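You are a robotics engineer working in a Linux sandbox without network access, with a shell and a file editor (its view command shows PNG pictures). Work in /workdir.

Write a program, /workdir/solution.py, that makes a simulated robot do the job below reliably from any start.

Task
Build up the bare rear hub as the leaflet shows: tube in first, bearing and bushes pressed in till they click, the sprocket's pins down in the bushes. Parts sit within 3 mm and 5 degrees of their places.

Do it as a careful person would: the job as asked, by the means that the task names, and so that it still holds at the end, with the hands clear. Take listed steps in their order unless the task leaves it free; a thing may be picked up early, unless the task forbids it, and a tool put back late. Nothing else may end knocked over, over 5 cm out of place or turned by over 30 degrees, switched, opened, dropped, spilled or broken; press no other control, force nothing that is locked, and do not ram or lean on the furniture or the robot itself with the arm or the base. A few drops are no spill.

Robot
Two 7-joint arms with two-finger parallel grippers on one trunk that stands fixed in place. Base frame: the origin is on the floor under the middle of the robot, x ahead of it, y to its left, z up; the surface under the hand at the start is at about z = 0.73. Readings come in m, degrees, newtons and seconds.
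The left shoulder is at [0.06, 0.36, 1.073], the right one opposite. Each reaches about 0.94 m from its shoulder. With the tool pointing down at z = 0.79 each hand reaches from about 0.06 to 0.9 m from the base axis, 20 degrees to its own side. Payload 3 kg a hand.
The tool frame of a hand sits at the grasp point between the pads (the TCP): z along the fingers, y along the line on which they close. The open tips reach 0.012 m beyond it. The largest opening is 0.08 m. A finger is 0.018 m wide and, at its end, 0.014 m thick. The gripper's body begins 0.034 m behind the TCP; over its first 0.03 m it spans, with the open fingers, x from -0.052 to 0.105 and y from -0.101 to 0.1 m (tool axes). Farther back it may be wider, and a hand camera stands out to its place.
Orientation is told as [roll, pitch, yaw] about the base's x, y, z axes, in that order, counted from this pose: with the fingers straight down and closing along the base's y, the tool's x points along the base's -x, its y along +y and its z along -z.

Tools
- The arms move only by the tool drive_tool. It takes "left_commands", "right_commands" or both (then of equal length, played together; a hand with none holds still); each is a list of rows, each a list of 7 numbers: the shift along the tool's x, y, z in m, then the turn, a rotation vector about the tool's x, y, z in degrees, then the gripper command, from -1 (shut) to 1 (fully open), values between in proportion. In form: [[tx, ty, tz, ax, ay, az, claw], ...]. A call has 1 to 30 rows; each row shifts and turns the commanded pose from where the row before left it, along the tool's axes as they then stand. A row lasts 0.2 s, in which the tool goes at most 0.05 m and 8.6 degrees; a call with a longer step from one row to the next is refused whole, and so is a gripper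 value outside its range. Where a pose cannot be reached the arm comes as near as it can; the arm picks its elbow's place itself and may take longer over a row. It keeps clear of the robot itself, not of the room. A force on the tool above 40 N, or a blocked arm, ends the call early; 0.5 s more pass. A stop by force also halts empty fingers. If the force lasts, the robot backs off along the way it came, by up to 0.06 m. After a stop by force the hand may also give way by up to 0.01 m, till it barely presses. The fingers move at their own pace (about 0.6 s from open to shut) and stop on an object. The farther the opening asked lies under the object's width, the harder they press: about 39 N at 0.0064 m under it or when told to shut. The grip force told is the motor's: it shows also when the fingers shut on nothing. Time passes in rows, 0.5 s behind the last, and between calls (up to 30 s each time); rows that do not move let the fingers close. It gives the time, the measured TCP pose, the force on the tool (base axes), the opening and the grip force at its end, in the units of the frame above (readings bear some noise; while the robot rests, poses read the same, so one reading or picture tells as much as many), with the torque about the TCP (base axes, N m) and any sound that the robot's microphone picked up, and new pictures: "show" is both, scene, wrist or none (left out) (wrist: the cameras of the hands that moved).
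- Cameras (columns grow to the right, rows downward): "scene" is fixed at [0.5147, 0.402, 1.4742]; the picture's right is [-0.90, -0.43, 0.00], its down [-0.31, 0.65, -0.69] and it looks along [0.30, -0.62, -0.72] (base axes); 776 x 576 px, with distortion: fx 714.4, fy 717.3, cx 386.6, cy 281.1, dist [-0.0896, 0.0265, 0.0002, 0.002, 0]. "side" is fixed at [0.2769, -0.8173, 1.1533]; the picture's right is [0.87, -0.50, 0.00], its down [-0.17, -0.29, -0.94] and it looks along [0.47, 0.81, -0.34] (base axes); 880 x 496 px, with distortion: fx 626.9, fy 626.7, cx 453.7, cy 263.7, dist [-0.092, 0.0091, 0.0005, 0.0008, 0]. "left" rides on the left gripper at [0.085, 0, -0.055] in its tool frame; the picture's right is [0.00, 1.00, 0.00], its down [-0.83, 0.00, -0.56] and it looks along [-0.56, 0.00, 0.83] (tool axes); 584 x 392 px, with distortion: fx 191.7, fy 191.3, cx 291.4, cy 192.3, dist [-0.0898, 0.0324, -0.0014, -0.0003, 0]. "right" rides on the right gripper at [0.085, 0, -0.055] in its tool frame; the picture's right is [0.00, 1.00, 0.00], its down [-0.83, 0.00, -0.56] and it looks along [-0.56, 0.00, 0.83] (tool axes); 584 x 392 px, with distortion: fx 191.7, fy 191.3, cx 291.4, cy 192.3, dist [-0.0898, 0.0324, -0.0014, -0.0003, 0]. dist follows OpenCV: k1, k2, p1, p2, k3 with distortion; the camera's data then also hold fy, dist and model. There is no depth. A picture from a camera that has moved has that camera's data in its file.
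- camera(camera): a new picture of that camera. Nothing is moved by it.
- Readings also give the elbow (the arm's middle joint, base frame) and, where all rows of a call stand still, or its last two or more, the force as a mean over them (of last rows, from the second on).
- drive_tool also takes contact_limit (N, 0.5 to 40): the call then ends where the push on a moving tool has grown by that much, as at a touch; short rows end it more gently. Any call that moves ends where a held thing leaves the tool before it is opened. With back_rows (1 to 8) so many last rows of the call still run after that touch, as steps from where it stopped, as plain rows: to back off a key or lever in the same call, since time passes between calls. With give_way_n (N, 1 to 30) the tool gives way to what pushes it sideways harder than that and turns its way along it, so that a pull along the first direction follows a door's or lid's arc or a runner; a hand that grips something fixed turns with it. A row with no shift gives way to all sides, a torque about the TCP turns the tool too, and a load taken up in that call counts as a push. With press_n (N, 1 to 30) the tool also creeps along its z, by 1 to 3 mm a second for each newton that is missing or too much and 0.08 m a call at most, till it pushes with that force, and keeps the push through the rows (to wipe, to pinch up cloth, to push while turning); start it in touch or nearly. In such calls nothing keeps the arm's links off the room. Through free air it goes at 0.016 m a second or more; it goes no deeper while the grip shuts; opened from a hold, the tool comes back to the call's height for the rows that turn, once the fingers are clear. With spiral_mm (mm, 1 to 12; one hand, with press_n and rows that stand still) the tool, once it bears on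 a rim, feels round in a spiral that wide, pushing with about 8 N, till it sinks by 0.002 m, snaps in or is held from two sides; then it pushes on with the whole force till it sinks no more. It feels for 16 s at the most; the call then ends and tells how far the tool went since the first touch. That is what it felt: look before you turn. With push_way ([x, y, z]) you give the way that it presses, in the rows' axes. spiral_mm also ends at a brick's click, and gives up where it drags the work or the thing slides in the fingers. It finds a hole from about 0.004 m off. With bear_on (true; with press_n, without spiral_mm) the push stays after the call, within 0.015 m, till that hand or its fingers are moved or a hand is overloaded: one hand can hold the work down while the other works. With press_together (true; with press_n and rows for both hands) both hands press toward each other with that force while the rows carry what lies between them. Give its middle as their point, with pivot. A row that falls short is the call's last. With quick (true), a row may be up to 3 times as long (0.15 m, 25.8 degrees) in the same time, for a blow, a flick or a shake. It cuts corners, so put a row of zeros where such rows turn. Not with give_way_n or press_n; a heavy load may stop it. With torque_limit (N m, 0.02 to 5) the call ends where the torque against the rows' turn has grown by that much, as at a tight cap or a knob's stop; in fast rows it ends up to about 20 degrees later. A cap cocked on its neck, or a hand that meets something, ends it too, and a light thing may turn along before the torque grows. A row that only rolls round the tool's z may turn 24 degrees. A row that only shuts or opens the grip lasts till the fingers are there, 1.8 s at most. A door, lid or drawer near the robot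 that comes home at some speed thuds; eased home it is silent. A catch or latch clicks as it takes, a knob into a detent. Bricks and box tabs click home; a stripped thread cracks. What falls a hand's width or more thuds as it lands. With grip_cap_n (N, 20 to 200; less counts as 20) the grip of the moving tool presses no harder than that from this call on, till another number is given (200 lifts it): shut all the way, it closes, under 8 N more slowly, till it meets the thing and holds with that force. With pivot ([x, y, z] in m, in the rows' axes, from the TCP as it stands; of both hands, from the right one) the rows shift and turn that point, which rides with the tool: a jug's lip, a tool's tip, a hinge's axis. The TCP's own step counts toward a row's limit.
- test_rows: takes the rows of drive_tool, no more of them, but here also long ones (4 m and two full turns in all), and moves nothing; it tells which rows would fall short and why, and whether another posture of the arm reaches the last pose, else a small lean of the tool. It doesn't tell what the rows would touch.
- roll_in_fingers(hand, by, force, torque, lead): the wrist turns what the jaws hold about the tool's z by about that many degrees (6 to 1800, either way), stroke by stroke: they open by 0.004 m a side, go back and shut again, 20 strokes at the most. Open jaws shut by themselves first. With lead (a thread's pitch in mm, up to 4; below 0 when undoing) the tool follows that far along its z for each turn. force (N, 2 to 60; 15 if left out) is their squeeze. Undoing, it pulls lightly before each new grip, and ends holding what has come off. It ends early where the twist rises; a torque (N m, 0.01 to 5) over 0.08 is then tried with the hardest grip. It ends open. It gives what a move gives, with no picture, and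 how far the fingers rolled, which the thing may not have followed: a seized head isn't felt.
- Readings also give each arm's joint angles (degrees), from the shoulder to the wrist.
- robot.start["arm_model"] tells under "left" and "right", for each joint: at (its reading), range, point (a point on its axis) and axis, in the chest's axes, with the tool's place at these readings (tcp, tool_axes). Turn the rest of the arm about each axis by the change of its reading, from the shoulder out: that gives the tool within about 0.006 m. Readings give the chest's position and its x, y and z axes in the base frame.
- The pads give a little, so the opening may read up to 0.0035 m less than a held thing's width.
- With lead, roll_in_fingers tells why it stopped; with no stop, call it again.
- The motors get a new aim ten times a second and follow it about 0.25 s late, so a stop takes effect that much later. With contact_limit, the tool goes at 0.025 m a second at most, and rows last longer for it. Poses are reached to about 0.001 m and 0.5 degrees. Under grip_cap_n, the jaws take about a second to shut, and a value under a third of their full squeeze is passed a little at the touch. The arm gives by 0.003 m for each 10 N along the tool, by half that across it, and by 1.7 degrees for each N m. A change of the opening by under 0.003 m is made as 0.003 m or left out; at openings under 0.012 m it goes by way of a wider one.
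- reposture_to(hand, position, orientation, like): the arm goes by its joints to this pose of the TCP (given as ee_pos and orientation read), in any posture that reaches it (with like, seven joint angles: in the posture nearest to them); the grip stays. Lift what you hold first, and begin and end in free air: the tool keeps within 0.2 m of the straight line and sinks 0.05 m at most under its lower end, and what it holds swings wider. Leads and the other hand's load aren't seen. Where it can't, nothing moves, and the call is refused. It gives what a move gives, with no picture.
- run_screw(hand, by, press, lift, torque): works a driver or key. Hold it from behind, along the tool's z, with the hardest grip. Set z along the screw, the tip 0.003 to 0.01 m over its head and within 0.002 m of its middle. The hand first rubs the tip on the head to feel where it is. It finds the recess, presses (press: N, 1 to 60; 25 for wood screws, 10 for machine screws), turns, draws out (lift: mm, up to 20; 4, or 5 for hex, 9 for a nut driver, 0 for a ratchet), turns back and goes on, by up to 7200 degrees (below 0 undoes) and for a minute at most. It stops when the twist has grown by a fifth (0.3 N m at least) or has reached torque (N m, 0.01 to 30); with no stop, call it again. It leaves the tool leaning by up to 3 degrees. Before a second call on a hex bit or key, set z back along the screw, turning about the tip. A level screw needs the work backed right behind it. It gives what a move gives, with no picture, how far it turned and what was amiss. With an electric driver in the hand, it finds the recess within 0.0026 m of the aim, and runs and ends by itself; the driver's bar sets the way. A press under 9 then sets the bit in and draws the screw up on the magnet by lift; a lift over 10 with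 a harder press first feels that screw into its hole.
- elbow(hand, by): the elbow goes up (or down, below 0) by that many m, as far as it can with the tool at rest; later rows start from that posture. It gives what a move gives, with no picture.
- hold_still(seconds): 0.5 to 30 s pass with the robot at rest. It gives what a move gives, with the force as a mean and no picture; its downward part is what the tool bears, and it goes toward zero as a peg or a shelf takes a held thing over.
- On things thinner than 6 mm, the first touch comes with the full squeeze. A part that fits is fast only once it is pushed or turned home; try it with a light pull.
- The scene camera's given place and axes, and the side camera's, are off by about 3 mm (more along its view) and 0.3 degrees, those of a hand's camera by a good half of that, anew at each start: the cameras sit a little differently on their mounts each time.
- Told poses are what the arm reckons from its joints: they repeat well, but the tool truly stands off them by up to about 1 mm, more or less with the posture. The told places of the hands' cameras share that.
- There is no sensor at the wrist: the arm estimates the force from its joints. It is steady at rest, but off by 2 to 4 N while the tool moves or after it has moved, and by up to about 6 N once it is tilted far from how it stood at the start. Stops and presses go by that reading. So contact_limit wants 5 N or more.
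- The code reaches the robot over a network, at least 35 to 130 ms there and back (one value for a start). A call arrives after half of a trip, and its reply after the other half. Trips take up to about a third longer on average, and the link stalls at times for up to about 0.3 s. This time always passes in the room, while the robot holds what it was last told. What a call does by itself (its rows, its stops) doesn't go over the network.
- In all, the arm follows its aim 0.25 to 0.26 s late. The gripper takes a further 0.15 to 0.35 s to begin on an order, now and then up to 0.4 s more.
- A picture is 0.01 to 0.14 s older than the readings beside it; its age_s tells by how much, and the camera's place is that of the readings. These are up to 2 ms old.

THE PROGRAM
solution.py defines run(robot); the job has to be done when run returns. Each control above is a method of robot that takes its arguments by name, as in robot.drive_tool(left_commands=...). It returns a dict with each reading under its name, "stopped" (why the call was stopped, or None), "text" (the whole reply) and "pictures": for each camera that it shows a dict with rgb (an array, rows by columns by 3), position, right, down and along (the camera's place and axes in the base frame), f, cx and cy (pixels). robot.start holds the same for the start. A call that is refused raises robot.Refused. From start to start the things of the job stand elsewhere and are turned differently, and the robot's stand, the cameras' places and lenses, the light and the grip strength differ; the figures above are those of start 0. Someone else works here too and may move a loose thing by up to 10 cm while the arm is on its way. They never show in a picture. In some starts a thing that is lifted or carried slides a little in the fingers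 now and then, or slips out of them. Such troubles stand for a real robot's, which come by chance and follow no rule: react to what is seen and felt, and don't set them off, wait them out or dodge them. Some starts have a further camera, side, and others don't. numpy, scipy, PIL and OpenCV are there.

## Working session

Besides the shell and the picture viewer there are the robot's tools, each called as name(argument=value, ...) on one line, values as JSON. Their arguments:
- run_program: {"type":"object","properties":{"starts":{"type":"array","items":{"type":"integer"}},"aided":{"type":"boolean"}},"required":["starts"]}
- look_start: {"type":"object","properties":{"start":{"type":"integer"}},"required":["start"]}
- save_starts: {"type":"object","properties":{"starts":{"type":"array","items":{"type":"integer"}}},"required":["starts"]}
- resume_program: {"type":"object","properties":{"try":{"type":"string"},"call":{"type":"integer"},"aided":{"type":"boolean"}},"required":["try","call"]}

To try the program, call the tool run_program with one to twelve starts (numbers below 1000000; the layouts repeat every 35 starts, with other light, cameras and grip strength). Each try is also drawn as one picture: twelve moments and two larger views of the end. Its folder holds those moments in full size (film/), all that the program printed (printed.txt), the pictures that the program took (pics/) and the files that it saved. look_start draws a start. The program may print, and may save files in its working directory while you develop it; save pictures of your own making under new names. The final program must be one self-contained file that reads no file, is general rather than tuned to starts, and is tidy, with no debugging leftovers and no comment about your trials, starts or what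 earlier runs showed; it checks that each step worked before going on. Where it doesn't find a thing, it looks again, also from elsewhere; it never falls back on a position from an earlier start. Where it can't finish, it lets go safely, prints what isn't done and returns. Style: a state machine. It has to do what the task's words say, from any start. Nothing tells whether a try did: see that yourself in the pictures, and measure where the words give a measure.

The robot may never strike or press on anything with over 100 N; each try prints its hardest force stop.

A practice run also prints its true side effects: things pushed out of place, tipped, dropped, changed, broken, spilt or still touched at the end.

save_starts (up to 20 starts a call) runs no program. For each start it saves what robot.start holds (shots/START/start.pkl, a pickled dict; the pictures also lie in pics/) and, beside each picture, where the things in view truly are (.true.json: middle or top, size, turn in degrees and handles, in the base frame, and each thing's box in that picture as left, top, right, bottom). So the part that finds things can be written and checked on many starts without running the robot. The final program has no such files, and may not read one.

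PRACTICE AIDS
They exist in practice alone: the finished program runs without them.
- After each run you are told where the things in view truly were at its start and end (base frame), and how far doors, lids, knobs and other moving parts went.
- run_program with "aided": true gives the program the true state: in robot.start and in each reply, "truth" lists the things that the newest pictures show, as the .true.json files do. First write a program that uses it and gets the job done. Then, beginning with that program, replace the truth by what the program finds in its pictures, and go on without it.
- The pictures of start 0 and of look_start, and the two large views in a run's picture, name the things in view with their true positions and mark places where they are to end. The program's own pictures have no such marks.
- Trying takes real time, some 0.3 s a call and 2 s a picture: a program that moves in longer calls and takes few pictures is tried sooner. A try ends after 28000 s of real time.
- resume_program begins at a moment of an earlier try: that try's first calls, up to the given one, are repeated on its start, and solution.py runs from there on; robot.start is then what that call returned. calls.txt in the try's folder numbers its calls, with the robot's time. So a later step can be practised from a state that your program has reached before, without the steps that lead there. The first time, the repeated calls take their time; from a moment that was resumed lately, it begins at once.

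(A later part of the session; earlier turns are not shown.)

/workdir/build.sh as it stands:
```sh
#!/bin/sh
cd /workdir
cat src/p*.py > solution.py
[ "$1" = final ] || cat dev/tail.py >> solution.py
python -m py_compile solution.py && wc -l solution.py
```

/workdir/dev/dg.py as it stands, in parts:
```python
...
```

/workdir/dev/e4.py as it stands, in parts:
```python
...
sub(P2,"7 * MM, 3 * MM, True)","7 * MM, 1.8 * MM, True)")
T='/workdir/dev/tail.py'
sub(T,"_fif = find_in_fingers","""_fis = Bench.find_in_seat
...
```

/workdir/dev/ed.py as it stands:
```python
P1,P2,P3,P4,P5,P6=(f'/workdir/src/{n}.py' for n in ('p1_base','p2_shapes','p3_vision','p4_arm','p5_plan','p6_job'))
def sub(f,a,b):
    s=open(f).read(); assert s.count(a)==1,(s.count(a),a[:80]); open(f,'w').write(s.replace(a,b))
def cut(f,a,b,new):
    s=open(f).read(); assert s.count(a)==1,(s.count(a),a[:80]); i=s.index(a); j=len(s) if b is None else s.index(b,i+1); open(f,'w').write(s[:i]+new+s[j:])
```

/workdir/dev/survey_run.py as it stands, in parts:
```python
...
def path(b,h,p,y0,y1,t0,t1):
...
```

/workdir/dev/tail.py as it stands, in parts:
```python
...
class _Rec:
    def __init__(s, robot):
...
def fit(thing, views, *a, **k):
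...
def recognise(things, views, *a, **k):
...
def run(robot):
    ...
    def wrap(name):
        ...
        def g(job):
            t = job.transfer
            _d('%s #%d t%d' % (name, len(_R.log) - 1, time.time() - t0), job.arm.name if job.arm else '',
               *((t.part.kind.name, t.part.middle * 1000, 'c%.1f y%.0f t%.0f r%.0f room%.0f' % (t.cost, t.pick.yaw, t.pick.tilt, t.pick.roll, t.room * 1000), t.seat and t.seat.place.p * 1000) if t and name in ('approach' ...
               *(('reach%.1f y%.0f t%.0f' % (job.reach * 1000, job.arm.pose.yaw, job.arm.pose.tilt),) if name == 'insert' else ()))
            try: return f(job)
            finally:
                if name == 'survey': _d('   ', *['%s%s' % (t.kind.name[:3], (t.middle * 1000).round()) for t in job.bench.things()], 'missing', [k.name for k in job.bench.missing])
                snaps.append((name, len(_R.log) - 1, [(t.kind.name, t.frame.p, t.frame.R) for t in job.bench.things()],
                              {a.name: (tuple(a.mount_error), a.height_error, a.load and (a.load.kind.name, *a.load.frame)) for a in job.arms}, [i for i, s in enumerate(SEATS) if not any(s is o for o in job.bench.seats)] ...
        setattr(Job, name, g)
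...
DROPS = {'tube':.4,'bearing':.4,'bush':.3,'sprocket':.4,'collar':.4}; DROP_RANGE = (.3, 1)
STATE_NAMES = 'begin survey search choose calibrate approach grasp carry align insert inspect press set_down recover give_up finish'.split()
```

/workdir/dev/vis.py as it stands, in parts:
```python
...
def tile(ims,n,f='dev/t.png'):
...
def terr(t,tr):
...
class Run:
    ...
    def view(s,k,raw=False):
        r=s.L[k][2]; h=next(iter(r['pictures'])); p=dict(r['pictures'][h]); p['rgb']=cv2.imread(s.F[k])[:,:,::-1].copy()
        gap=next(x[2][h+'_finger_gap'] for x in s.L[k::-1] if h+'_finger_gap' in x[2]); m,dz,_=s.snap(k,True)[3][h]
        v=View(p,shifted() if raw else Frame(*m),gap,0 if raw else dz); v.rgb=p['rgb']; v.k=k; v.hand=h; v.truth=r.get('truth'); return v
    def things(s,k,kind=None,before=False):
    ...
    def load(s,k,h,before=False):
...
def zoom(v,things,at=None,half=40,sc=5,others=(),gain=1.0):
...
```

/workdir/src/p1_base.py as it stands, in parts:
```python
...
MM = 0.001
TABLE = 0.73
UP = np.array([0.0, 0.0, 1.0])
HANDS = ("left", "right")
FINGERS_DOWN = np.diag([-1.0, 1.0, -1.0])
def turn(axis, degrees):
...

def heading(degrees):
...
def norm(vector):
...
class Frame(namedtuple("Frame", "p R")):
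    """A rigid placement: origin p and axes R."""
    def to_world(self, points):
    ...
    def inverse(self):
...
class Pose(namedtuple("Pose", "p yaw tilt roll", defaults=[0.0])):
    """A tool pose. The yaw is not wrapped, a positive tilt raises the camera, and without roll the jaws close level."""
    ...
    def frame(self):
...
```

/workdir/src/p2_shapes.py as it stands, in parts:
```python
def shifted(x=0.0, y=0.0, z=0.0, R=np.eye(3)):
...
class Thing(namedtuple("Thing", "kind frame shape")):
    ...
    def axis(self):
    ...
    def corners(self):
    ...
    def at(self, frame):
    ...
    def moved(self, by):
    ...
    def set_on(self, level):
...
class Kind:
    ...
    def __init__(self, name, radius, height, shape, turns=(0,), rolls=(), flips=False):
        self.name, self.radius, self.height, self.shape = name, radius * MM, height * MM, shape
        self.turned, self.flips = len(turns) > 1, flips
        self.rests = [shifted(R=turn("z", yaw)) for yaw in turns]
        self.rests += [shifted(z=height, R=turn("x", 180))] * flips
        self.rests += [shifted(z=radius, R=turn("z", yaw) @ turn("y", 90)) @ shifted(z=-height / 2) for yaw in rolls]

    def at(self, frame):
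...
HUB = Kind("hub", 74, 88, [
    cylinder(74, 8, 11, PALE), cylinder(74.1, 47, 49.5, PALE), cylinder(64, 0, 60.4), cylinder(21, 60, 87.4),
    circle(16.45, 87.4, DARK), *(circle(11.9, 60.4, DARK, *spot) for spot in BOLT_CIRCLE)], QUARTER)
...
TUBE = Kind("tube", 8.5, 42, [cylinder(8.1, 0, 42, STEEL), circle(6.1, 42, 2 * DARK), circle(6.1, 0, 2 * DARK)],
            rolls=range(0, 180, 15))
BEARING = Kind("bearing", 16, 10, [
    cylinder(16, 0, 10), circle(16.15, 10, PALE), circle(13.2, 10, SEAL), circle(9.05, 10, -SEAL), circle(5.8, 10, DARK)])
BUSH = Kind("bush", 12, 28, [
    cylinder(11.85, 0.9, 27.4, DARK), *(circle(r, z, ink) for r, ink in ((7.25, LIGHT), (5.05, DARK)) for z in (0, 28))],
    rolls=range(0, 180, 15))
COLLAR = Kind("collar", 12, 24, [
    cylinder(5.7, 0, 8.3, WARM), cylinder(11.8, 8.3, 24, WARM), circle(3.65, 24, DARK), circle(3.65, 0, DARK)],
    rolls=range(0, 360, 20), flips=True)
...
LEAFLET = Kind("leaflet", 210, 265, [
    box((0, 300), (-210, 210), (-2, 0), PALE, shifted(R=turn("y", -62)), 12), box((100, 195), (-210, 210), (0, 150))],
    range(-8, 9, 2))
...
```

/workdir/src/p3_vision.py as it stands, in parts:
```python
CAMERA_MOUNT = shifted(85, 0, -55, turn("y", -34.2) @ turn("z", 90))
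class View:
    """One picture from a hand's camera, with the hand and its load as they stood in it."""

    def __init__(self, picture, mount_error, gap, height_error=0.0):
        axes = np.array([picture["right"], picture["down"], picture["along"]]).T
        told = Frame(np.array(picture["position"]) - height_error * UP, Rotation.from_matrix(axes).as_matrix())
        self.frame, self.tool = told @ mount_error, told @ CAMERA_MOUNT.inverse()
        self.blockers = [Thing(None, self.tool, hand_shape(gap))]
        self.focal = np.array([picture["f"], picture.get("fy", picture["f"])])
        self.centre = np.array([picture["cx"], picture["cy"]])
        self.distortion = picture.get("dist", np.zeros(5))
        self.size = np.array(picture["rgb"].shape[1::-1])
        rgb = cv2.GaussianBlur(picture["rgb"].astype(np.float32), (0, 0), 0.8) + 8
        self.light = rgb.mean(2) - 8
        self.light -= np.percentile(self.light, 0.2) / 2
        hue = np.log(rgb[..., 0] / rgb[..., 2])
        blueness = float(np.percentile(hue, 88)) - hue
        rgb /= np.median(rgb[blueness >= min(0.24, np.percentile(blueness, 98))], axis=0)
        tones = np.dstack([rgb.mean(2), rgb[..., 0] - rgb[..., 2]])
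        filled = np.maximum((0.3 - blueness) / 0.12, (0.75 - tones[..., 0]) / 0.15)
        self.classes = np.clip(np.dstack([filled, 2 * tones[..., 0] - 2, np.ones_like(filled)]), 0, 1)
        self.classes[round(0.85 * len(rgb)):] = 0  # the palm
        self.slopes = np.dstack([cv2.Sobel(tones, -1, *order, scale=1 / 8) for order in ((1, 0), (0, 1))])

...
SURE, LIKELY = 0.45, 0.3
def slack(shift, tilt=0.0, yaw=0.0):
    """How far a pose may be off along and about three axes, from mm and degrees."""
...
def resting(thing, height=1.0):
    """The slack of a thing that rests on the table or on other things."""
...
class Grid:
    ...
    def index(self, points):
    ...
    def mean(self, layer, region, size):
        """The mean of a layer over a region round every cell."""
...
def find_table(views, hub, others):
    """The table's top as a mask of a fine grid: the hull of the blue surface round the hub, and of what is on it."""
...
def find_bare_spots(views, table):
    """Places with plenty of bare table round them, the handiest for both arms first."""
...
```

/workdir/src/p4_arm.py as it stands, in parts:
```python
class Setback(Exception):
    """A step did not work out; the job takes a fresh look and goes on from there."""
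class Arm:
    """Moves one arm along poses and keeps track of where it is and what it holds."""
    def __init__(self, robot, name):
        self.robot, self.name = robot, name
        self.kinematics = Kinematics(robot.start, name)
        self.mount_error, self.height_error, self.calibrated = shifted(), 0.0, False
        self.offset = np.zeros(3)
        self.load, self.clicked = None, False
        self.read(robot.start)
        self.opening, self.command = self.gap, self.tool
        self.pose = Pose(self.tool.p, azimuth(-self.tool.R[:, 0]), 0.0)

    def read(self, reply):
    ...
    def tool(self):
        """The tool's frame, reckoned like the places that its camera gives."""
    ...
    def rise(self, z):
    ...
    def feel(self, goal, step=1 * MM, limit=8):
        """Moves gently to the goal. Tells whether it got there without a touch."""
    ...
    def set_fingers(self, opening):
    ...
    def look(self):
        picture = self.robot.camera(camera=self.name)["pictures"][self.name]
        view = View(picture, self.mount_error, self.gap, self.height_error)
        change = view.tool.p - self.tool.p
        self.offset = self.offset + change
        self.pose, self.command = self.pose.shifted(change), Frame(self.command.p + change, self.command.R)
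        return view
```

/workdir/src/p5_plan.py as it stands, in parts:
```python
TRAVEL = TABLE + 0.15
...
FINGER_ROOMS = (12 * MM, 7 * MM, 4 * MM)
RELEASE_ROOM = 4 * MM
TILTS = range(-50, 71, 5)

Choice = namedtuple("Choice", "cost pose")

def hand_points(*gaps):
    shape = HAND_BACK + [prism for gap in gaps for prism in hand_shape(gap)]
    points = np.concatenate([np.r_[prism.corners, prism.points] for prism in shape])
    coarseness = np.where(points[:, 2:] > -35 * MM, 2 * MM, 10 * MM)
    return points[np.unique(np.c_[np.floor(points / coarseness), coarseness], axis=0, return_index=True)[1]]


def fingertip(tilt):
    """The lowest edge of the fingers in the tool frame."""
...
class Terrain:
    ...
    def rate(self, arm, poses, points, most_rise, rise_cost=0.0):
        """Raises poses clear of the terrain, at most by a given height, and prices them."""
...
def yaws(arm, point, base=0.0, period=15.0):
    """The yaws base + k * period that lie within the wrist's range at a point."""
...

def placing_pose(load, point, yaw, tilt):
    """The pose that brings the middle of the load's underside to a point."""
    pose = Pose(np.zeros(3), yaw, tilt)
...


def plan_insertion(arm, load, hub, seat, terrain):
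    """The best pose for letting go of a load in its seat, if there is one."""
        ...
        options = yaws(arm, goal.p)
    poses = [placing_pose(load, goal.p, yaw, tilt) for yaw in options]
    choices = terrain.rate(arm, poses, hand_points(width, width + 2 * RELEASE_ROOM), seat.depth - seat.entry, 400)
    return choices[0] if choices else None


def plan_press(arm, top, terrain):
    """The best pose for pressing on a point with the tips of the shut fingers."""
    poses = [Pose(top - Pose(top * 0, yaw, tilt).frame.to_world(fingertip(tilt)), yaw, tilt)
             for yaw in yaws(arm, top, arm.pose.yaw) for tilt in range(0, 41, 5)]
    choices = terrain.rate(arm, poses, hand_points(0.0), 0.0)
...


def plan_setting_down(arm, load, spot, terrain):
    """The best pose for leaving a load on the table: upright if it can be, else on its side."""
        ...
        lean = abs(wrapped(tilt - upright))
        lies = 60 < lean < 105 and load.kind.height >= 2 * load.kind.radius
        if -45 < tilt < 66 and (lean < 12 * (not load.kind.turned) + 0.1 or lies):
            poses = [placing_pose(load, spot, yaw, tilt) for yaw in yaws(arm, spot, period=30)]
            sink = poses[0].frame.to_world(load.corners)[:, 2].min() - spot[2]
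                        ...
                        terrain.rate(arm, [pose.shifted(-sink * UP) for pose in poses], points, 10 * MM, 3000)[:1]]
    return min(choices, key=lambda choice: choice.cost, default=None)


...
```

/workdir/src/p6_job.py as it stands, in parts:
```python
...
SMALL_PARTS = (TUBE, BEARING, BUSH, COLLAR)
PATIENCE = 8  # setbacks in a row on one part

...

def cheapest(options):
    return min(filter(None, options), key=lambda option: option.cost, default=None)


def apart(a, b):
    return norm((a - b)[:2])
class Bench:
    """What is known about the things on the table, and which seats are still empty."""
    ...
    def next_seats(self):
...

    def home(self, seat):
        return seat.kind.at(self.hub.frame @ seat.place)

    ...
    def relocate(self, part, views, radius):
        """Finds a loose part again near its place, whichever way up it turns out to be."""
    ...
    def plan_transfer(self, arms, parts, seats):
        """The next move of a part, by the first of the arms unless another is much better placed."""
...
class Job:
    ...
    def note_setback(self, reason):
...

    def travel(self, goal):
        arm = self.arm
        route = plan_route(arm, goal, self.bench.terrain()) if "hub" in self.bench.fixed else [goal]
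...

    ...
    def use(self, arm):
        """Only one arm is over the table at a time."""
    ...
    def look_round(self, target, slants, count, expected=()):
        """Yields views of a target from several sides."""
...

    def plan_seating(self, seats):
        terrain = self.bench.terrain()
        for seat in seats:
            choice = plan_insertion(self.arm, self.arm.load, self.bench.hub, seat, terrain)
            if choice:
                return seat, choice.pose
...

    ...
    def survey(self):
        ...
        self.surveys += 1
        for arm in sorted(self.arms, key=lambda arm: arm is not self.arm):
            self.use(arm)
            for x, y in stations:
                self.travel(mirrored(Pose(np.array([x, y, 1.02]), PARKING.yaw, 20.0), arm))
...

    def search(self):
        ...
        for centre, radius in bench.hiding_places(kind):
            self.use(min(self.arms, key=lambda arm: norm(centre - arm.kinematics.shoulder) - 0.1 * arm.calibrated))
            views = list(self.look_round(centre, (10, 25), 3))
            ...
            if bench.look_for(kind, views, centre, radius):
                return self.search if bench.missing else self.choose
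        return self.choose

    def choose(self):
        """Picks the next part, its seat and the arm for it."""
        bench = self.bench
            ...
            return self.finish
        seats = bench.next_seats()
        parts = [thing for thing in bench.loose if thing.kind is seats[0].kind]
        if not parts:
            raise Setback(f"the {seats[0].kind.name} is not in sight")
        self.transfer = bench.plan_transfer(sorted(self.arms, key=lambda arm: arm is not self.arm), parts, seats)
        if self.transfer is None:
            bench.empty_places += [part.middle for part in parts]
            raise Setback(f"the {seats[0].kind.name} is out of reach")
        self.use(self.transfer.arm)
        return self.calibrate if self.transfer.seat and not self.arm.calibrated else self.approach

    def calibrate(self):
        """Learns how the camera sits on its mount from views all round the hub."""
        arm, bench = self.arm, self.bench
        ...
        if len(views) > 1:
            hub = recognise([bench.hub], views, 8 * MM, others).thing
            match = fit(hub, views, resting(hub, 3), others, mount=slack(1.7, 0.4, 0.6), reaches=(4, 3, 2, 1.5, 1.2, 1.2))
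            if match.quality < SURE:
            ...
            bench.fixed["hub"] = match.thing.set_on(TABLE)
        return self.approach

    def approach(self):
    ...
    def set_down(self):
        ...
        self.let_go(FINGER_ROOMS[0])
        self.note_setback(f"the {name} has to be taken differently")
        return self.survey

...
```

```bash
cd /workdir; python dev/dg.py 015_start44 7 | cut -c1-170 | sed -n 8,64p; echo; python dev/dg.py 015_start45 4 | cut -c1-190 | sed -n 4,20p
```

```text
!! the tube slipped out of the fingers
#85 seat tube err[-0.8 0.2 0. ] tilt0
approach #85 t535 right bearing [591.4 4.8 735. ] c1.5 y150 t15 r0 room12 [ 0. 0. 81.]
#88 relocate bearing q0.89 [590.7 5.6 735. ] err[-1.3 0.6 -0. ] tilt0
grasp #88 t544 right bearing [590.7 5.6 735. ] c1.5 y150 t15 r0 room12 [ 0. 0. 81.]
#91 relocate bearing q0.90 [590.8 5.4 734.8] err[-1.2 0.4 -0.2] tilt0
#93 r 12 [590.8 5.8 744.8] F [-0.6, 1.6, -0.8] g 0.0563
#95 fit grasp bearing q0.83 err[-0.7 -0.1 0. ] tilt0 load [-4.2 0.1 18.1] up15.1
!! DROP bearing [646.9 -75.1 880. ]
#98 r 1 {} [647.6 -75.3 875.9] F [-0.5, -0.3, -1.2] g 0.0798 heard: thud
!! test drop
#137 hub q0.91 [ 788.4 -180. 774.1] err[-0.6 0. 0.1] tilt0 188
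#140 cl bearing q0.75 err[-0.8 -0.2 0.5] tilt180
#140 hub q0.91 [ 788.4 -180. 774.1] err[-0.6 0. 0.1] tilt0 188 115
insert #140 t879 right reach4.8 y180 t15
#144 r 7 [ 787.6 -179.5 832.4] F [-1.2, 0.3, 6.1] g 0.0307
#145 r 4 {'press_n': 10} [ 787.6 -179.5 832.4] F [-2.6, -0.3, 9.7] g 0.0307
#146 r 4 {'press_n': 10, 'spiral_mm': 3} [ 787.6 -182.4 832.4] F [-1.5, -2.0, 7.6] g 0.0308
INS bearing depth 1.2/4.8 off [0.2 2.8] SPIRAL
#147 cl bearing q0.58 err[-0.5 -0.1 -1.1] tilt179
!! the bearing did not go in
#150 hub q0.91 [ 791.4 -179.9 774.1] err[-0.6 0.1 0.1] tilt0 188
#153 cl bearing q0.60 err[-0.4 0. -1.5] tilt179
#153 hub q0.91 [ 791.5 -179.9 774.1] err[-0.5 0.1 0.1] tilt0 188 113
insert #153 t940 right reach4.8 y180 t15
#157 r 7 [ 790.4 -179.7 832.4] F [-2.0, 0.5, 5.1] g 0.0308
#158 r 4 {'press_n': 10} [ 790.6 -179.5 832.4] F [0.6, 0.4, 8.1] g 0.0308
#159 r 4 {'press_n': 10, 'spiral_mm': 3} [ 787.2 -177.4 832.2] F [1.6, -2.9, 9.6] g 0.0308
INS bearing depth 1.6/4.8 off [-3. -2.] SPIRAL
#160 cl bearing q0.75 err[-1.8 0.2 -0.6] tilt180 MOVED [-4.3 0.1 18.6] up16.7
!! the bearing did not go in
set_down #162 t988 right
#165 r 19 [669.3 25. 744.5] F [-1.1, -0.8, 1.3] g 0.0308
!! the bearing has to be taken differently
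#210 hub q0.91 [ 791.4 -180.4 774. ] err[-0.6 -0.4 0. ] tilt0 188
#213 cl bearing q0.74 err[-0.4 0.2 -0.7] tilt180
#213 hub q0.92 [ 791.4 -180.4 774.1] err[-0.6 -0.4 0.1] tilt0 188 112
insert #213 t1363 right reach3.8 y180 t15
#217 r 6 [ 790.6 -180.3 832.4] F [-1.8, 0.2, 1.0] g 0.0309 stop 6
#218 r 4 {'press_n': 10} [ 791.1 -180.1 832.4] F [-0.8, 0.0, 9.0] g 0.0309
#219 r 4 {'press_n': 10, 'spiral_mm': 3} [ 788.4 -181.3 832.2] F [2.8, -4.5, 3.9] g 0.0309
INS bearing depth 0.3/3.8 off [-1.6 1.3] SPIRAL
#220 cl bearing q0.68 err[-0.5 -0.1 -0.2] tilt180
!! the bearing did not go in
#224 cl bearing q0.69 err[-0.3 0.3 -0.4] tilt180
#224 hub q0.12 [ 789.7 -171.8 774. ] err[-1.3 -4.8 -0. ] tilt0 188
!! the hub is not where it was
#241 hub q0.90 [ 789.5 -167.2 774.2] err[-1.5 -0.2 0.2] tilt0 188
#244 cl bearing q0.72 err[-0.7 0.4 -1.1] tilt180
#244 hub q0.91 [ 789.6 -167.2 774.2] err[-1.4 -0.2 0.2] tilt0 188 114
insert #244 t1497 right reach3.8 y180 t15
#248 r 7 [ 788.8 -167.3 832.4] F [-0.5, 0.7, 1.8] g 0.0309 stop 7
#249 r 4 {'press_n': 10} [ 788.9 -167.5 832.4] F [-1.5, -0.1, 7.8] g 0.0309
#250 r 4 {'press_n': 10, 'spiral_mm': 3} [ 784.3 -165.1 832.3] F [-2.3, -1.4, 9.9] g 0.0309
INS bearing depth 0.2/3.8 off [-4. -1.9] SPIRAL
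#251 cl bearing q0.69 err[-0.3 0.3 -0.3] tilt179
!! the bearing did not go in

#33 fit grasp tube q0.73 err[-0.1 -1.4 -0. ] tilt0 load [-8.8 0.1 36.5] up14.9
!! DROP tube [729.9 18.4 880. ]
#36 r 1 {} [728.4 19.6 880. ] F [0.5, 1.4, 0.9] g 0.0799 heard: thud
!! test drop
survey #37 t142 right
lea[893. -51. 863.] hub[790. -85. 774.] spr[ 632. -271. 749.] blo[ 775. -221. 737.] bea[835. 145. 735.] tub[703. 47. 738.] col[664. -50. 742.] bus[796. 72. 744.] bus[781. 209. 744.] bus[678.
!! the tube is out of reach
search #56 t274 right
#62 seat tube None
#62 stray tube q0.36 [801.4 -84.9 825.2] tilt38 err[ 99.4 -131.9 86.2] tilt90 n69047 t107
#69 stray tube q0.78 [702.3 45.6 739. ] tilt89 err[ 0.3 -1.4 0. ] tilt90 n4701 t2
!! the tube is out of reach
#85 seat tube None
#85 stray tube q0.49 [774.3 -65.6 791. ] tilt90 err[ 72.3 -112.6 52. ] tilt90 n69152 t90
#89 elbow [41.3, 48.9, -12.0, 65.4, 26.2, 67.8, 82.6]
#93 stray tube q0.78 [702.5 45.5 738.6] tilt90 err[ 0.5 -1.5 -0.4] tilt90 n4734 t3
!! the tube is out of reach
```

```bash
cd /workdir/dev && cat > t_a.py <<'EOF'
from vis import *
r=Run('015_start44'); ims=[]
for k in (140,147,153,160,213,220,244,251):
    v=r.view(k); T={x['name'].split()[-1]:x for x in v.truth}
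    print(k,'tcp',v.tool.p*1000,*[(n,np.array(T[n]['centre'])*1000,T[n].get('tilt')) for n in ('bearing','hub','tube') if n in T])
    ims.append(zoom(v,[],at=np.array(T['bearing']['centre']),half=60,sc=3))
tile(ims,4,'t.png')
for k in (146,219):
    print(r.L[k][2]['text'].splitlines()[-1][:400])
EOF
python t_a.py; grep -h "INS bearing" ../runs/01[2-5]*/diag.txt | awk '{print $4}' | tr '\n' ' '
```

```text
140 tcp [ 786.5 -180.   849.1] ('bearing', array([ 789., -180.,  834.]), 180) ('hub', array([ 789., -180.,  774.]), 0) ('tube', array([ 789., -180.,  790.]), 0)
147 tcp [ 786.7 -182.9  836.5] ('bearing', array([ 789., -183.,  823.]), 179) ('hub', array([ 792., -180.,  774.]), 0) ('tube', array([ 792., -180.,  790.]), 0)
153 tcp [ 789.9 -179.8  849.1] ('bearing', array([ 792., -180.,  836.]), 179) ('hub', array([ 792., -180.,  774.]), 0) ('tube', array([ 792., -180.,  790.]), 0)
160 tcp [ 786.4 -177.6  836.5] ('bearing', array([ 789., -178.,  823.]), 180) ('hub', array([ 792., -180.,  774.]), 0) ('tube', array([ 792., -180.,  790.]), 0)
213 tcp [ 789.6 -179.8  848. ] ('bearing', array([ 792., -180.,  835.]), 180) ('hub', array([ 792., -180.,  774.]), 0) ('tube', array([ 792., -180.,  790.]), 0)
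220 tcp [ 787.5 -180.   836.4] ('bearing', array([ 790., -180.,  823.]), 180) ('hub', array([ 791., -167.,  774.]), 0) ('tube', array([ 791., -167.,  790.]), 0)
244 tcp [ 787.3 -167.5  847.5] ('bearing', array([ 790., -168.,  835.]), 180) ('hub', array([ 791., -167.,  774.]), 0) ('tube', array([ 791., -167.,  790.]), 0)
251 tcp [ 783.7 -165.6  836.3] ('bearing', array([ 786., -166.,  823.]), 179) ('hub', array([ 791., -168.,  774.]), 0) ('tube', array([ 791., -168.,  790.]), 0)
chest axes: [[1.0, 0.0, 0.0002], [0.0, 1.0, -0.0001], [-0.0002, 0.0001, 1.0]]
chest axes: [[1.0, 0.0001, 0.0002], [-0.0001, 1.0, 0.0003], [-0.0002, -0.0003, 1.0]]
5.6/6.9 5.0/4.1 3.2/3.6 4.4/4.2 2.9/3.7 5.2/4.2 3.6/4.1 4.0/5.0 4.2/4.5 2.0/3.6 2.2/3.6 4.8/4.5 3.4/3.3 4.0/3.8 4.6/4.3 4.6/4.1 4.0/4.0 1.6/3.4 3.6/5.0 4.2/4.5 4.2/4.6 2.0/4.6 3.2/4.6 4.0/4.0 2.0/4.3 2.3/4.1 5.9/5.4 3.7/4.4 3.9/4.2 3.4/3.8 2.5/3.6 4.0/3.7 3.9/4.0 1.2/4.8 1.6/4.8 0.3/3.8 0.2/3.8 0.5/4.2 3.2/4.4 2.2/4.5 
```

View /workdir/dev/t.png

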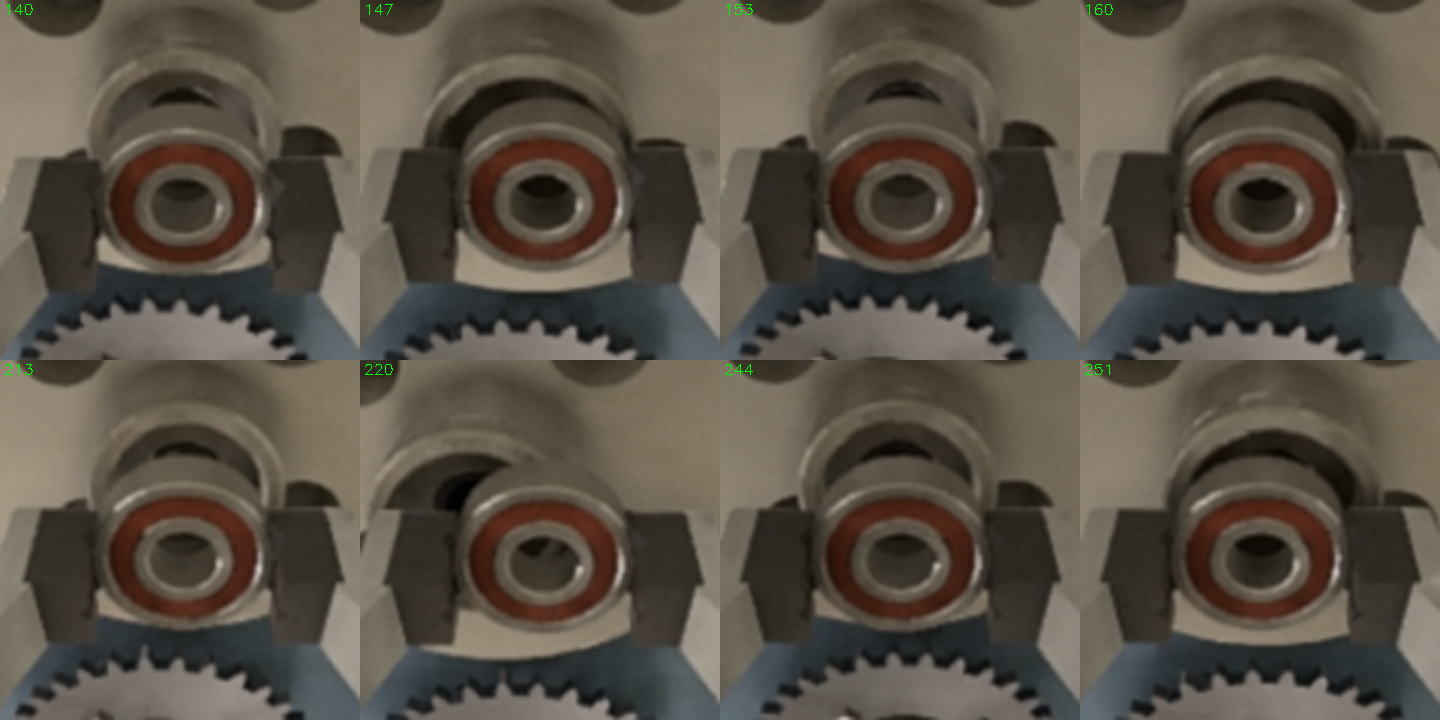

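```bash
cd /workdir/dev && cat > t_cal.py <<'EOF'
from vis import *
for d in sorted(glob.glob('/workdir/runs/01[2-5]*')):
    r=Run(os.path.basename(d)); out=[]
    for h,(m,dz,_) in r.S[-1][3].items():
        m=Frame(*m)
        if dz==0: continue
        ks=[k for k in r.F if h in r.L[k][2]['pictures']]; off=[]
        for k in ks:
            p=r.L[k][2]['pictures'][h]; R=np.array([p['right'],p['down'],p['along']]).T; t=Frame(np.array(p['position']),R)@CAMERA_MOUNT.inverse()
            e=next(x[2][h+'_ee_pos'] for x in r.L[k::-1] if h+'_ee_pos' in x[2]); off.append(t.p[2]-e[2])
        out.append('%s dz%+.1f off%+.1f mt%s'%(h[0],dz*1000,np.median(off)*1000,(CAMERA_MOUNT.R@m.p*1000).round(1)))
    print(os.path.basename(d)[2:],*out)
EOF
python t_cal.py; python dg.py 015_start44 50 62
```

```text
2_start11 l dz-1.4 off+0.1 mt[-0.9  1.4  0.9] r dz-0.1 off+0.3 mt[-1.9  0.2  0. ]
2_start12 l dz+1.0 off+0.2 mt[ 1.2 -0.5  0.5] r dz+0.9 off+0.4 mt[-1.8 -0.   0.3]
2_start13 r dz-0.0 off+0.4 mt[0.7 2.6 0.2]
2_start14 l dz+0.1 off+0.1 mt[-1.9  0.6  0.9]
2_start15 l dz-0.9 off+0.2 mt[-2.6 -0.3  0.6] r dz-0.2 off+0.3 mt[ 1.2  1.9 -1.2]
2_start16 l dz+0.6 off+0.2 mt[-0.1 -0.9  1.7] r dz+0.7 off+0.2 mt[-2.1 -0.4  0.4]
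2_start17 l dz+1.2 off+0.2 mt[ 0.3 -1.1 -0.1] r dz-1.0 off+0.4 mt[ 1.2 -0.6 -1.6]
2_start5 l dz+1.6 off+0.1 mt[-0.6  0.1  1.8] r dz+0.4 off+0.3 mt[-4.5  0.6  2.4]
2_start8 r dz+1.5 off+0.3 mt[-0.2  2.2  0.2]
2_start9 l dz-0.6 off+0.0 mt[2.3 0.2 0.3] r dz-1.5 off+0.3 mt[1.9 0.4 0.3]
3_start18 l dz+0.3 off+0.3 mt[0.  2.4 0.4] r dz-0.1 off+0.4 mt[-1.1 -1.7  0.4]
3_start19 l dz+0.5 off+0.1 mt[ 2.  -1.6 -0.9] r dz-0.4 off+0.2 mt[ 2.3 -0.6  0.3]
3_start21 l dz-0.1 off+0.0 mt[-2.  -2.5 -1.6] r dz-1.5 off+0.2 mt[ 0.6 -0.  -0.7]
3_start23 l dz+0.5 off+0.1 mt[ 2.7  0.  -1.9] r dz+0.6 off+0.2 mt[-0.8 -0.7  0.1]
3_start24 l dz+2.5 off+0.1 mt[ 1.1 -1.   0.8] r dz-0.8 off+0.3 mt[ 0.1  0.3 -0.4]
3_start25 l dz-0.0 off+0.2 mt[-1.1  0.6 -0.7] r dz+0.2 off+0.3 mt[ 1.   0.2 -1.1]
3_start26 l dz+0.5 off+0.3 mt[ 1.4  0.4 -0.2] r dz-1.7 off+0.4 mt[-1.2  1.3  0.6]
3_start27 l dz-0.6 off+0.1 mt[ 0.9 -0.3 -2.1] r dz-0.3 off+0.3 mt[-0.  -0.8 -0.9]
3_start28 l dz-1.3 off+0.2 mt[-0.2  1.1 -0.9] r dz-0.8 off+0.3 mt[-1.8  0.5  0.2]
3_start31 r dz-1.0 off+0.3 mt[-0.5  2.2  0.2]
4_start29 l dz-0.3 off+0.1 mt[ 1.2  0.9 -1.3] r dz-2.6 off+0.3 mt[ 0.3 -0.9  0.3]
4_start30 l dz-0.2 off+0.1 mt[-1.5 -0.8 -0.9] r dz+1.3 off+0.3 mt[ 0.8 -0.4 -0. ]
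4_start32 r dz-2.7 off+0.2 mt[-1.3  0.4  0.4]
4_start33 l dz+0.1 off+0.1 mt[ 1.2  0.2 -0.5] r dz+0.1 off+0.3 mt[ 0.2 -0.6 -0.5]
4_start34 l dz+0.5 off+0.1 mt[ 3.1 -0.4 -1.8] r dz+0.2 off+0.4 mt[ 0.2 -0.2 -1.3]
4_start35 r dz+0.2 off+0.4 mt[ 3.   1.7 -2. ]
4_start36 l dz-0.1 off+0.1 mt[-3.   1.  -0.3]
4_start37 l dz+0.9 off+0.1 mt[ 0.4  0.4 -0.3] r dz-1.2 off+0.2 mt[ 0.6  1.  -0.6]
5_start38 l dz-1.2 off+0.2 mt[-1.3  0.4 -0.6] r dz+0.1 off+0.4 mt[-1.8  0.8 -1.1]
5_start39 r dz-2.7 off+0.3 mt[ 0.3 -0.1  0. ]
5_start41 l dz+0.5 off+0.0 mt[ 1.  -0.8  0.1] r dz-1.6 off+0.3 mt[ 0.3  0.7 -0.8]
5_start42 l dz+0.3 off+0.1 mt[ 1.3  0.3 -0.7] r dz-0.3 off+0.3 mt[-0.8 -0.5  0.5]
5_start44 r dz-3.8 off+0.3 mt[-0.   0.5  0.4]
5_start45 r dz+0.1 off+0.5 mt[-0.2 -0.6  0.2]
5_start55 l dz-0.0 off+0.1 mt[0.9 1.7 0.9] r dz+0.2 off+0.2 mt[ 0.8 -0.1 -0.5]
5_start64 l dz+0.5 off+0.0 mt[ 0.3 -0.1 -0. ] r dz-0.3 off+0.3 mt[-1.4  0.2 -1.5]
approach #60 t476 right tube [807.5 -56.7 751. ] c12.9 y210 t15 r0 room12 [ 0. 0. 39.]
```

```bash
cd /workdir/dev && cat > t_cal2.py <<'EOF'
from vis import *
rows=[]
for d in sorted(glob.glob('/workdir/runs/01[2-5]*')):
    r=Run(os.path.basename(d)); acc={}
    for k,(n,kw,q) in enumerate(r.L):
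        if kw.get('press_n')==30:
            h='left' if 'left_commands' in kw else 'right'
            R=Rotation.from_euler('xyz',q[h+'_orientation'],degrees=True).as_matrix()@FINGERS_DOWN
            tips=np.array([[x,0,12] for x in (-9,9)])*MM; z=Frame(np.array(q[h+'_ee_pos']),R).to_world(tips)[:,2].min()*1000
            if 'snap' in q['text']: acc.setdefault(h,[]).append(z-(821 if z>812 else 798))
    for h,e in acc.items():
        m,dz,_=r.S[-1][3][h]; rows.append((dz*1000,(CAMERA_MOUNT.R@m[0])[2]*1000,np.median(e),np.std(e),len(e),h=='left'))
A=np.array(rows); print(len(A)); print(A[np.argsort(A[:,0])][::3]); print(np.corrcoef(A[:,0],A[:,2])[0,1],A[:,2].mean(),A[:,2].std(),np.polyfit(A[:,0],A[:,2],1), np.corrcoef(A[:,0]-A[:,1],A[:,2])[0,1])
EOF
python t_cal2.py
```

```text
50
[[-2.7  0.4  0.   0.   4.   0. ]
 [-1.6 -0.8 -1.   0.2  3.   0. ]
 [-1.3 -0.9 -0.7  0.1  2.   1. ]
 [-1.   0.2 -0.3  0.1  5.   0. ]
 [-0.8  0.2  0.4  0.1  3.   0. ]
 [-0.6 -2.1 -0.   0.   2.   1. ]
 [-0.2 -0.9  0.2  0.   1.   1. ]
 [-0.1  0.   0.1  0.1  4.   0. ]
 [-0.   0.2  0.3  0.1  5.   0. ]
 [ 0.1  0.9  0.3  0.1  5.   1. ]
 [ 0.2 -2.   0.6  0.1  5.   0. ]
 [ 0.4  2.4  0.4  0.   2.   0. ]
 [ 0.5 -0.9  0.6  0.1  5.   1. ]
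 [ 0.5 -1.8  0.1  0.1  5.   1. ]
 [ 0.7  0.4  0.2  0.   3.   0. ]
 [ 1.2 -0.1  0.5  0.1  3.   1. ]
 [ 1.6  1.8  0.1  0.   3.   1. ]]
0.41224609782549343 0.22292385617232072 0.47151373588321427 [0.2 0.2] 0.3291446622603995
```

```bash
cd /workdir/dev && cat > t_cal3.py <<'EOF'
from vis import *
import re
from multiprocessing import Pool
VAR={'old':(3,slack(1.7,.4,.6)),'fix':(0,slack(1.7,.4,.6)),'fix3':(0,slack((1.7,1.7,3),.4,.6)),'fix3b':(0,slack(3,.4,.6))}
def job(d):
    r=Run(os.path.basename(d)); res={v:[] for v in VAR}; info=[]
    for i,s in enumerate(r.S):
        if s[0]!='calibrate': continue
        ks=[k for k in r.F if r.S[i-1][1]<k<=s[1]]; V=[r.view(k,True) for k in ks]; h=V[0].hand
        if s[3][h][1]==0 or len(V)<2: continue
        hub=r.things(s[1],HUB)[0]; others=[t for t in r.things(s[1]) if t.kind is not HUB]
        ev=[]
        for j,a in enumerate(r.S):
            if a[0]=='align' and j>i and a[3][h][2] and r.S[j+1][0]=='insert' and a[1] in r.F:
                k=a[1]; v=r.view(k,True); vo=r.view(k); L=r.load(k,h); T={}
                if L.kind not in (BEARING,BUSH,TUBE): continue
                held=L.at(vo.tool@L.frame); ev.append((v,held,r.things(k,HUB)[0],r.view(r.S[j-1][1],True) if r.S[j-1][1] in r.F else None))
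        for name,(hs,ms) in VAR.items():
            m=fit(hub,V,resting(hub,hs),others,mount=ms,reaches=(4,3,2,1.5,1.2,1.2)); dz=m.thing.level-TABLE
            info.append('%s q%.2f dz%+.1f %s'%(name,m.quality,dz*1000,(CAMERA_MOUNT.R@m.mount.p*1000).round(1)))
            for v,held,hb,v0 in ev:
                def fixv(v):
                    w=copy.copy(v); w.frame=Frame(v.frame.p-dz*UP,v.frame.R)@m.mount; return w
                w=fixv(v); H=fit(hb,[w]+([fixv(v0)] if v0 else []),resting(hb,.3),[held]).thing
                e=terr(held,v.truth); eh=terr(H,v.truth)
                if e is None or eh is None or norm(e)>5: continue
                g=held.moved(-e[2]*MM*UP); a=fit(g,[w],slack((3,3,0)),[H]).thing; b=fit(g,[w],slack(3),[H])
                res[name].append(np.r_[(terr(a,v.truth)-eh)[:2],terr(b.thing,v.truth)[2],eh[:2],b.quality])
    return os.path.basename(d),res,info
with Pool(2) as p: R=p.map(job,sorted(glob.glob('/workdir/runs/01[3-5]*')))
for n,_,info in R:
    if n[-2:] in ('44','39','32','24'): print(n,*info[-4:],sep=' | ')
np.set_printoptions(precision=2)
for name in VAR:
    A=np.concatenate([np.array(x[1][name]).reshape(-1,6) for x in R]); print(name,len(A),'mean',A.mean(0),'std',A.std(0),'max rel',np.sort(np.hypot(*A[:,:2].T))[-3:])
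EOF
time python t_cal3.py
```

```text
013_start24 | old q0.79 dz-0.6 [ 0.1  0.2 -0.6] | fix q0.79 dz+0.0 [ 0.1  0.2 -1.2] | fix3 q0.79 dz+0.0 [ 0.1  0.1 -1.3] | fix3b q0.79 dz+0.0 [ 0.1  0.2 -1.3]
014_start32 | old q0.87 dz-1.5 [-1.   0.4 -0.7] | fix q0.87 dz+0.0 [-0.5  0.4 -2. ] | fix3 q0.87 dz+0.0 [-0.5  0.4 -2.1] | fix3b q0.87 dz+0.0 [-0.7  0.4 -2.2]
015_start39 | old q0.90 dz-2.0 [ 0.5 -0.1 -0.6] | fix q0.90 dz+0.0 [ 1.  -0.1 -2.4] | fix3 q0.90 dz+0.0 [ 1.1 -0.1 -2.5] | fix3b q0.90 dz+0.0 [ 1.  -0.1 -2.5]
015_start44 | old q0.89 dz-2.5 [ 0.3  0.5 -0.8] | fix q0.89 dz+0.0 [ 1.   0.5 -3.1] | fix3 q0.89 dz+0.0 [ 1.   0.5 -3.1] | fix3b q0.89 dz+0.0 [ 1.   0.6 -3.1]
old 145 mean [-0.03  0.03  0.03  0.    0.02  0.67] std [0.6  0.46 0.57 0.77 0.67 0.1 ] max rel [1.69 1.7  1.73]
fix 145 mean [-0.02  0.02  0.02 -0.01  0.02  0.67] std [0.61 0.47 0.58 0.77 0.67 0.1 ] max rel [1.61 1.72 2.18]
fix3 145 mean [-0.03  0.02  0.04 -0.01  0.02  0.67] std [0.61 0.47 0.57 0.77 0.67 0.1 ] max rel [1.64 1.73 2.18]
fix3b 145 mean [-0.03  0.01  0.04 -0.01  0.01  0.67] std [0.61 0.46 0.57 0.78 0.68 0.1 ] max rel [1.69 1.74 2.11]
real	0m46.549s
user	1m24.650s
sys	0m0.865s
```

```bash
cd /workdir && cat > dev/e8.py <<'EOF'
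from ed import *
# the whole height discrepancy belongs to the camera's mount
sub(P3, "def __init__(self, picture, mount_error, gap, height_error=0.0):", "def __init__(self, picture, mount_error, gap):")
sub(P3, 'np.array(picture["position"]) - height_error * UP,', 'np.array(picture["position"]),')
sub(P4, "self.mount_error, self.height_error, self.calibrated = shifted(), 0.0, False", "self.mount_error, self.calibrated = shifted(), False")
sub(P4, "self.gap, self.height_error)", "self.gap)")
cut(P6, "            hub = recognise([bench.hub], views, 8 * MM, others).thing\n", "        return self.approach\n", '''            hub = recognise([bench.hub], views, 8 * MM, others).thing.set_on(TABLE)
            match = fit(hub, views, resting(hub, 0), others, mount=MOUNT_SLACK, reaches=(4, 3, 2, 1.5, 1.2, 1.2))
            if match.quality < SURE:
                raise Setback("the hub is not where it was")
            bench.fixed["hub"], arm.mount_error, arm.calibrated = match.thing, match.mount, True
''')
sub(P6, "PATIENCE = 8 ", "MOUNT_SLACK = slack((1.7, 1.7, 2.5), 0.4, 0.6)\nPATIENCE = 10 ")
# shoving
sub(P2, '''        self.turned, self.flips = len(turns) > 1, flips
''', '''        self.turned, self.flips, self.slender = len(turns) > 1, flips, height >= 2 * radius
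''')
sub(P5, "load.kind.height >= 2 * load.kind.radius", "load.kind.slender")
sub(P5, "RELEASE_ROOM = 4 * MM\n", "RELEASE_ROOM = 4 * MM\nSHOVE = 30 * MM\n")
sub(P5, '''def plan_setting_down(''', '''def plan_shove(arm, part, terrain):
    """The best start for a stroke of the shut fingers, tips first, that rights a part or pushes it into the open."""
    lean = part.axis * (1 - UP) * np.sign(part.axis[2]) * (part.standing and part.kind.slender)
    top = part.corners[:, 2].max()
    z = top - 7 * MM if norm(lean) > 0.2 else part.level + 2 * MM
    room = cv2.distanceTransform((terrain.bare < part.level + 4 * MM).astype(np.uint8), cv2.DIST_L2, 5)
    stages, choices = np.linspace(0, SHOVE, 4)[:, None], []
    for tilt in (0, 10, 20):
        poses = []
        for yaw in yaws(arm, part.middle):
            behind = part.middle + heading(yaw) * (((part.corners - part.middle) @ heading(yaw)).max() + 5 * MM)
            poses.append(pose_bringing(fingertip(-5), np.r_[behind[:2], z], yaw, tilt))
        swept = (hand_points(0.0)[:, None] + stages * turn("y", -tilt)[:, 0]).reshape(-1, 3)
        for cost, pose in terrain.rate(arm, poses, swept, top - 4 * MM - z):
            way = -heading(pose.yaw)
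            choices.append(Choice(cost + 200 * lean @ way - room[terrain.grid.index(part.middle + stages * way)].sum(), pose))
    return cheapest(choices)


def plan_setting_down(''')
cut(P5, "def placing_pose(", "def plan_insertion(", '''def pose_bringing(point, goal, yaw, tilt):
    """The pose that brings a point of the tool frame to a goal."""
    pose = Pose(np.zeros(3), yaw, tilt)
    return pose.shifted(goal - pose.frame.to_world(point))


''')
sub(P5, "placing_pose(load, goal.p, yaw, tilt)", "pose_bringing(load.frame.p, goal.p, yaw, tilt)")
sub(P5, "placing_pose(load, spot, yaw, tilt)", "pose_bringing(load.frame.p, spot, yaw, tilt)")
sub(P5, '''    poses = [Pose(top - Pose(top * 0, yaw, tilt).frame.to_world(fingertip(tilt)), yaw, tilt)
''', '''    poses = [pose_bringing(fingertip(tilt), top, yaw, tilt)
''')
sub(P5, "    return choices[0] if choices else None\n", "    return cheapest(choices)\n")
sub(P5, "    return min(choices, key=lambda choice: choice.cost, default=None)\n", "    return cheapest(choices)\n")
sub(P6, '''def cheapest(options):
    return min(filter(None, options), key=lambda option: option.cost, default=None)


''', '')
sub(P5, '''def hand_points(''', '''def cheapest(options):
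    return min(filter(None, options), key=lambda option: option.cost, default=None)


def hand_points(''')
sub(P6, '''            choice = plan_insertion(self.arm, self.arm.load, self.bench.hub, seat, terrain)
''', '''            choice = seat.kind is load.kind and plan_insertion(self.arm, load, self.bench.hub, seat, terrain)
''')
sub(P6, '''    def plan_seating(self, seats):
        terrain = self.bench.terrain()
''', '''    def plan_seating(self, seats):
        load, terrain = self.arm.load, self.bench.terrain()
''')
sub(P6, '''        self.transfer = bench.plan_transfer(sorted(self.arms, key=lambda arm: arm is not self.arm), parts, seats)
        if self.transfer is None:
            bench.empty_places += [part.middle for part in parts]
            raise Setback(f"the {seats[0].kind.name} is out of reach")
''', '''        arms = self.active_first()
        self.transfer = bench.plan_transfer(arms, parts, seats) or bench.plan_transfer(arms, bench.crowd(parts[0]), [])
        if self.transfer is None:
            return self.shove
''')
sub(P6, '''        """Picks the next part, its seat and the arm for it."""''', '''        """Picks the next part, its seat and the arm for it, or else a neighbour that is in its way."""''')
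sub(P6, '''        seats = bench.next_seats()
        parts = [thing for thing in bench.loose if thing.kind is seats[0].kind]
''', '''        seats, parts = bench.next_seats(), bench.next_parts()
''')
sub(P6, '''    def home(self, seat):
''', '''    def next_parts(self):
        return [thing for thing in self.loose if thing.kind is self.seats[0].kind]

    def crowd(self, part):
        """The small parts that stand close round one on the table."""
        return [thing for thing in self.loose if thing is not part and thing.kind in SMALL_PARTS and part.on_table
                and apart(thing.middle, part.middle) < part.kind.radius + 40 * MM]

    def home(self, seat):
''')
sub(P6, '''        for arm in sorted(self.arms, key=lambda arm: arm is not self.arm):
            self.use(arm)
''', '''        for arm in self.active_first():
            self.use(arm)
''')
sub(P6, '''        for arm in sorted(self.arms, key=lambda arm: arm is not self.arm):
            self.arm = arm
''', '''        for arm in self.active_first():
            self.arm = arm
''')
sub(P6, '''    def travel(self, goal):
''', '''    def active_first(self):
        return sorted(self.arms, key=lambda arm: arm is not self.arm)

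    def nearest_arm(self, point):
        return min(self.arms, key=lambda arm: norm(point - arm.kinematics.shoulder) - 0.1 * arm.calibrated)

    def travel(self, goal):
''')
sub(P6, "self.use(min(self.arms, key=lambda arm: norm(centre - arm.kinematics.shoulder) - 0.1 * arm.calibrated))", "self.use(self.nearest_arm(centre))")
sub(P6, '''                return self.search if bench.missing else self.choose
        return self.choose
''', '''                return self.search if bench.missing else self.choose
        self.note_setback(f"the search for the {kind.name} was in vain")
        return self.choose
''')
sub(P6, '''    def calibrate(self):
''', '''    def shove(self):
        """Takes a close look at a part that cannot be taken as it lies, and pushes it into a better position."""
        bench, part = self.bench, self.bench.next_parts()[0]
        self.use(self.nearest_arm(part.middle))
        part = bench.relocate(part, list(self.look_round(part.middle, (10, 25), 2)), 12 * MM)
        choices = {arm: plan_shove(arm, part, bench.terrain(part)) for arm in self.arms}
        best = cheapest(choices.values())
        if best is None:
            raise Setback(f"the {part.kind.name} is out of reach")
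        self.use(next(arm for arm in self.arms if choices[arm] is best))
        arm, start = self.arm, best.pose
        arm.set_fingers(0.0)
        self.travel(start.shifted(30 * MM * UP))
        if arm.feel(start, 2 * MM):
            arm.feel(start.shifted(-SHOVE * heading(start.yaw)), 2 * MM)
            arm.feel(arm.pose.shifted(3 * MM * heading(start.yaw)))
        arm.rise(TRAVEL)
        arm.set_fingers(0.05)
        self.note_setback(f"the {part.kind.name} had to be shoved")
        return self.survey

    def calibrate(self):
''')
sub(P6, 'f"the {name} has to be taken differently"', 'f"the {name} had to be set down"')
T='/workdir/dev/tail.py'
sub(T, "a.height_error,", "0.0,")
sub(T, "search choose calibrate", "search choose shove calibrate")
sub('/workdir/dev/vis.py', "v=View(p,shifted() if raw else Frame(*m),gap,0 if raw else dz)", "p['position']=np.array(p['position'])-(0 if raw else dz)*UP; v=View(p,shifted() if raw else Frame(*m),gap)")
EOF
cd dev && python e8.py && cd .. && ./build.sh && cd dev && cat > t_shove.py <<'EOF'
from vis import *
exec(''.join(open(f).read() for f in sorted(glob.glob('/workdir/src/p[4-6]*.py'))))
for name,k,kind in (('015_start45',69,TUBE),('014_start32',244,BUSH),('014_start29',437,COLLAR)):
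    r=Run(name); B=Bench(); T=r.things(k); B.fixed={t.kind.name:t for t in T if t.kind in (HUB,LEAFLET)}; B.loose=[t for t in T if t.kind not in (HUB,LEAFLET)]
    a,b=[(r.S[i-1][1],s[1]) for i,s in enumerate(r.S) if s[0]=='survey'][0]; V=[r.view(j,True) for j in r.F if a<j<=b]; B.table|=find_table(V,B.hub,[]); B.bare_spots=find_bare_spots(V,B.table)
    part=[t for t in B.loose if t.kind is kind][0]; arms=[Arm(types.SimpleNamespace(start=r.L[0][2]),h) for h in HANDS]
    print(name,part.middle*1000,part.axis,B.hub.middle*1000,[(t.kind.name,t.middle*1000) for t in B.crowd(part)])
    t=B.plan_transfer(arms,B.crowd(part),[]); print(' crowd',t and (t.cost,t.arm.name,t.part.middle*1000))
    for arm in arms:
        t0=time.time(); c=plan_shove(arm,part,B.terrain(part)); print('  ',arm.name,c and (round(c.cost),c.pose.p*1000,c.pose.yaw,c.pose.tilt,-heading(c.pose.yaw)),round(time.time()-t0,1))
p=Pose(np.zeros(3),30,20); print(p.frame.R@turn('y',-20)[:,0],-heading(30))
EOF
python t_shove.py
```

```text
1722 solution.py
015_start45 [702.3  45.6 738.2] [-0.9  0.4 -0. ] [790.3 -84.5 774. ] [('bush', array([679.2,  10.8, 744. ])), ('bush', array([710.1,  79.4, 744. ]))]
 crowd (np.float64(0.7160017176171634), 'left', array([710.1,  79.4, 744. ]))
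   left (-80, array([669.7,  64.4, 751.4]), -210.0, 10, array([ 0.9, -0.5, -0. ])) 0.2
   right (-80, array([669.7,  64.4, 751.4]), 150.0, 10, array([ 0.9, -0.5, -0. ])) 0.1
014_start32 [811.6 -85.7 797.6] [ 0.7 -0.1  0.7] [ 782.  -115.4  774. ] []
 crowd None
   left (133, array([786.9, -60.9, 816.6]), -225.0, 20, array([ 0.7, -0.7, -0. ])) 0.1
   right (105, array([794.5, -55.9, 816.6]), 120.0, 20, array([ 0.5, -0.9, -0. ])) 0.1
014_start29 [ 785.  -136.1  746.1] [ 0.1  0.6 -0.8] [791.  -48.4 774. ] []
 crowd None
   left None 0.1
   right None 0.1
[-0.9 -0.5  0. ] [-0.9 -0.5 -0. ]
```

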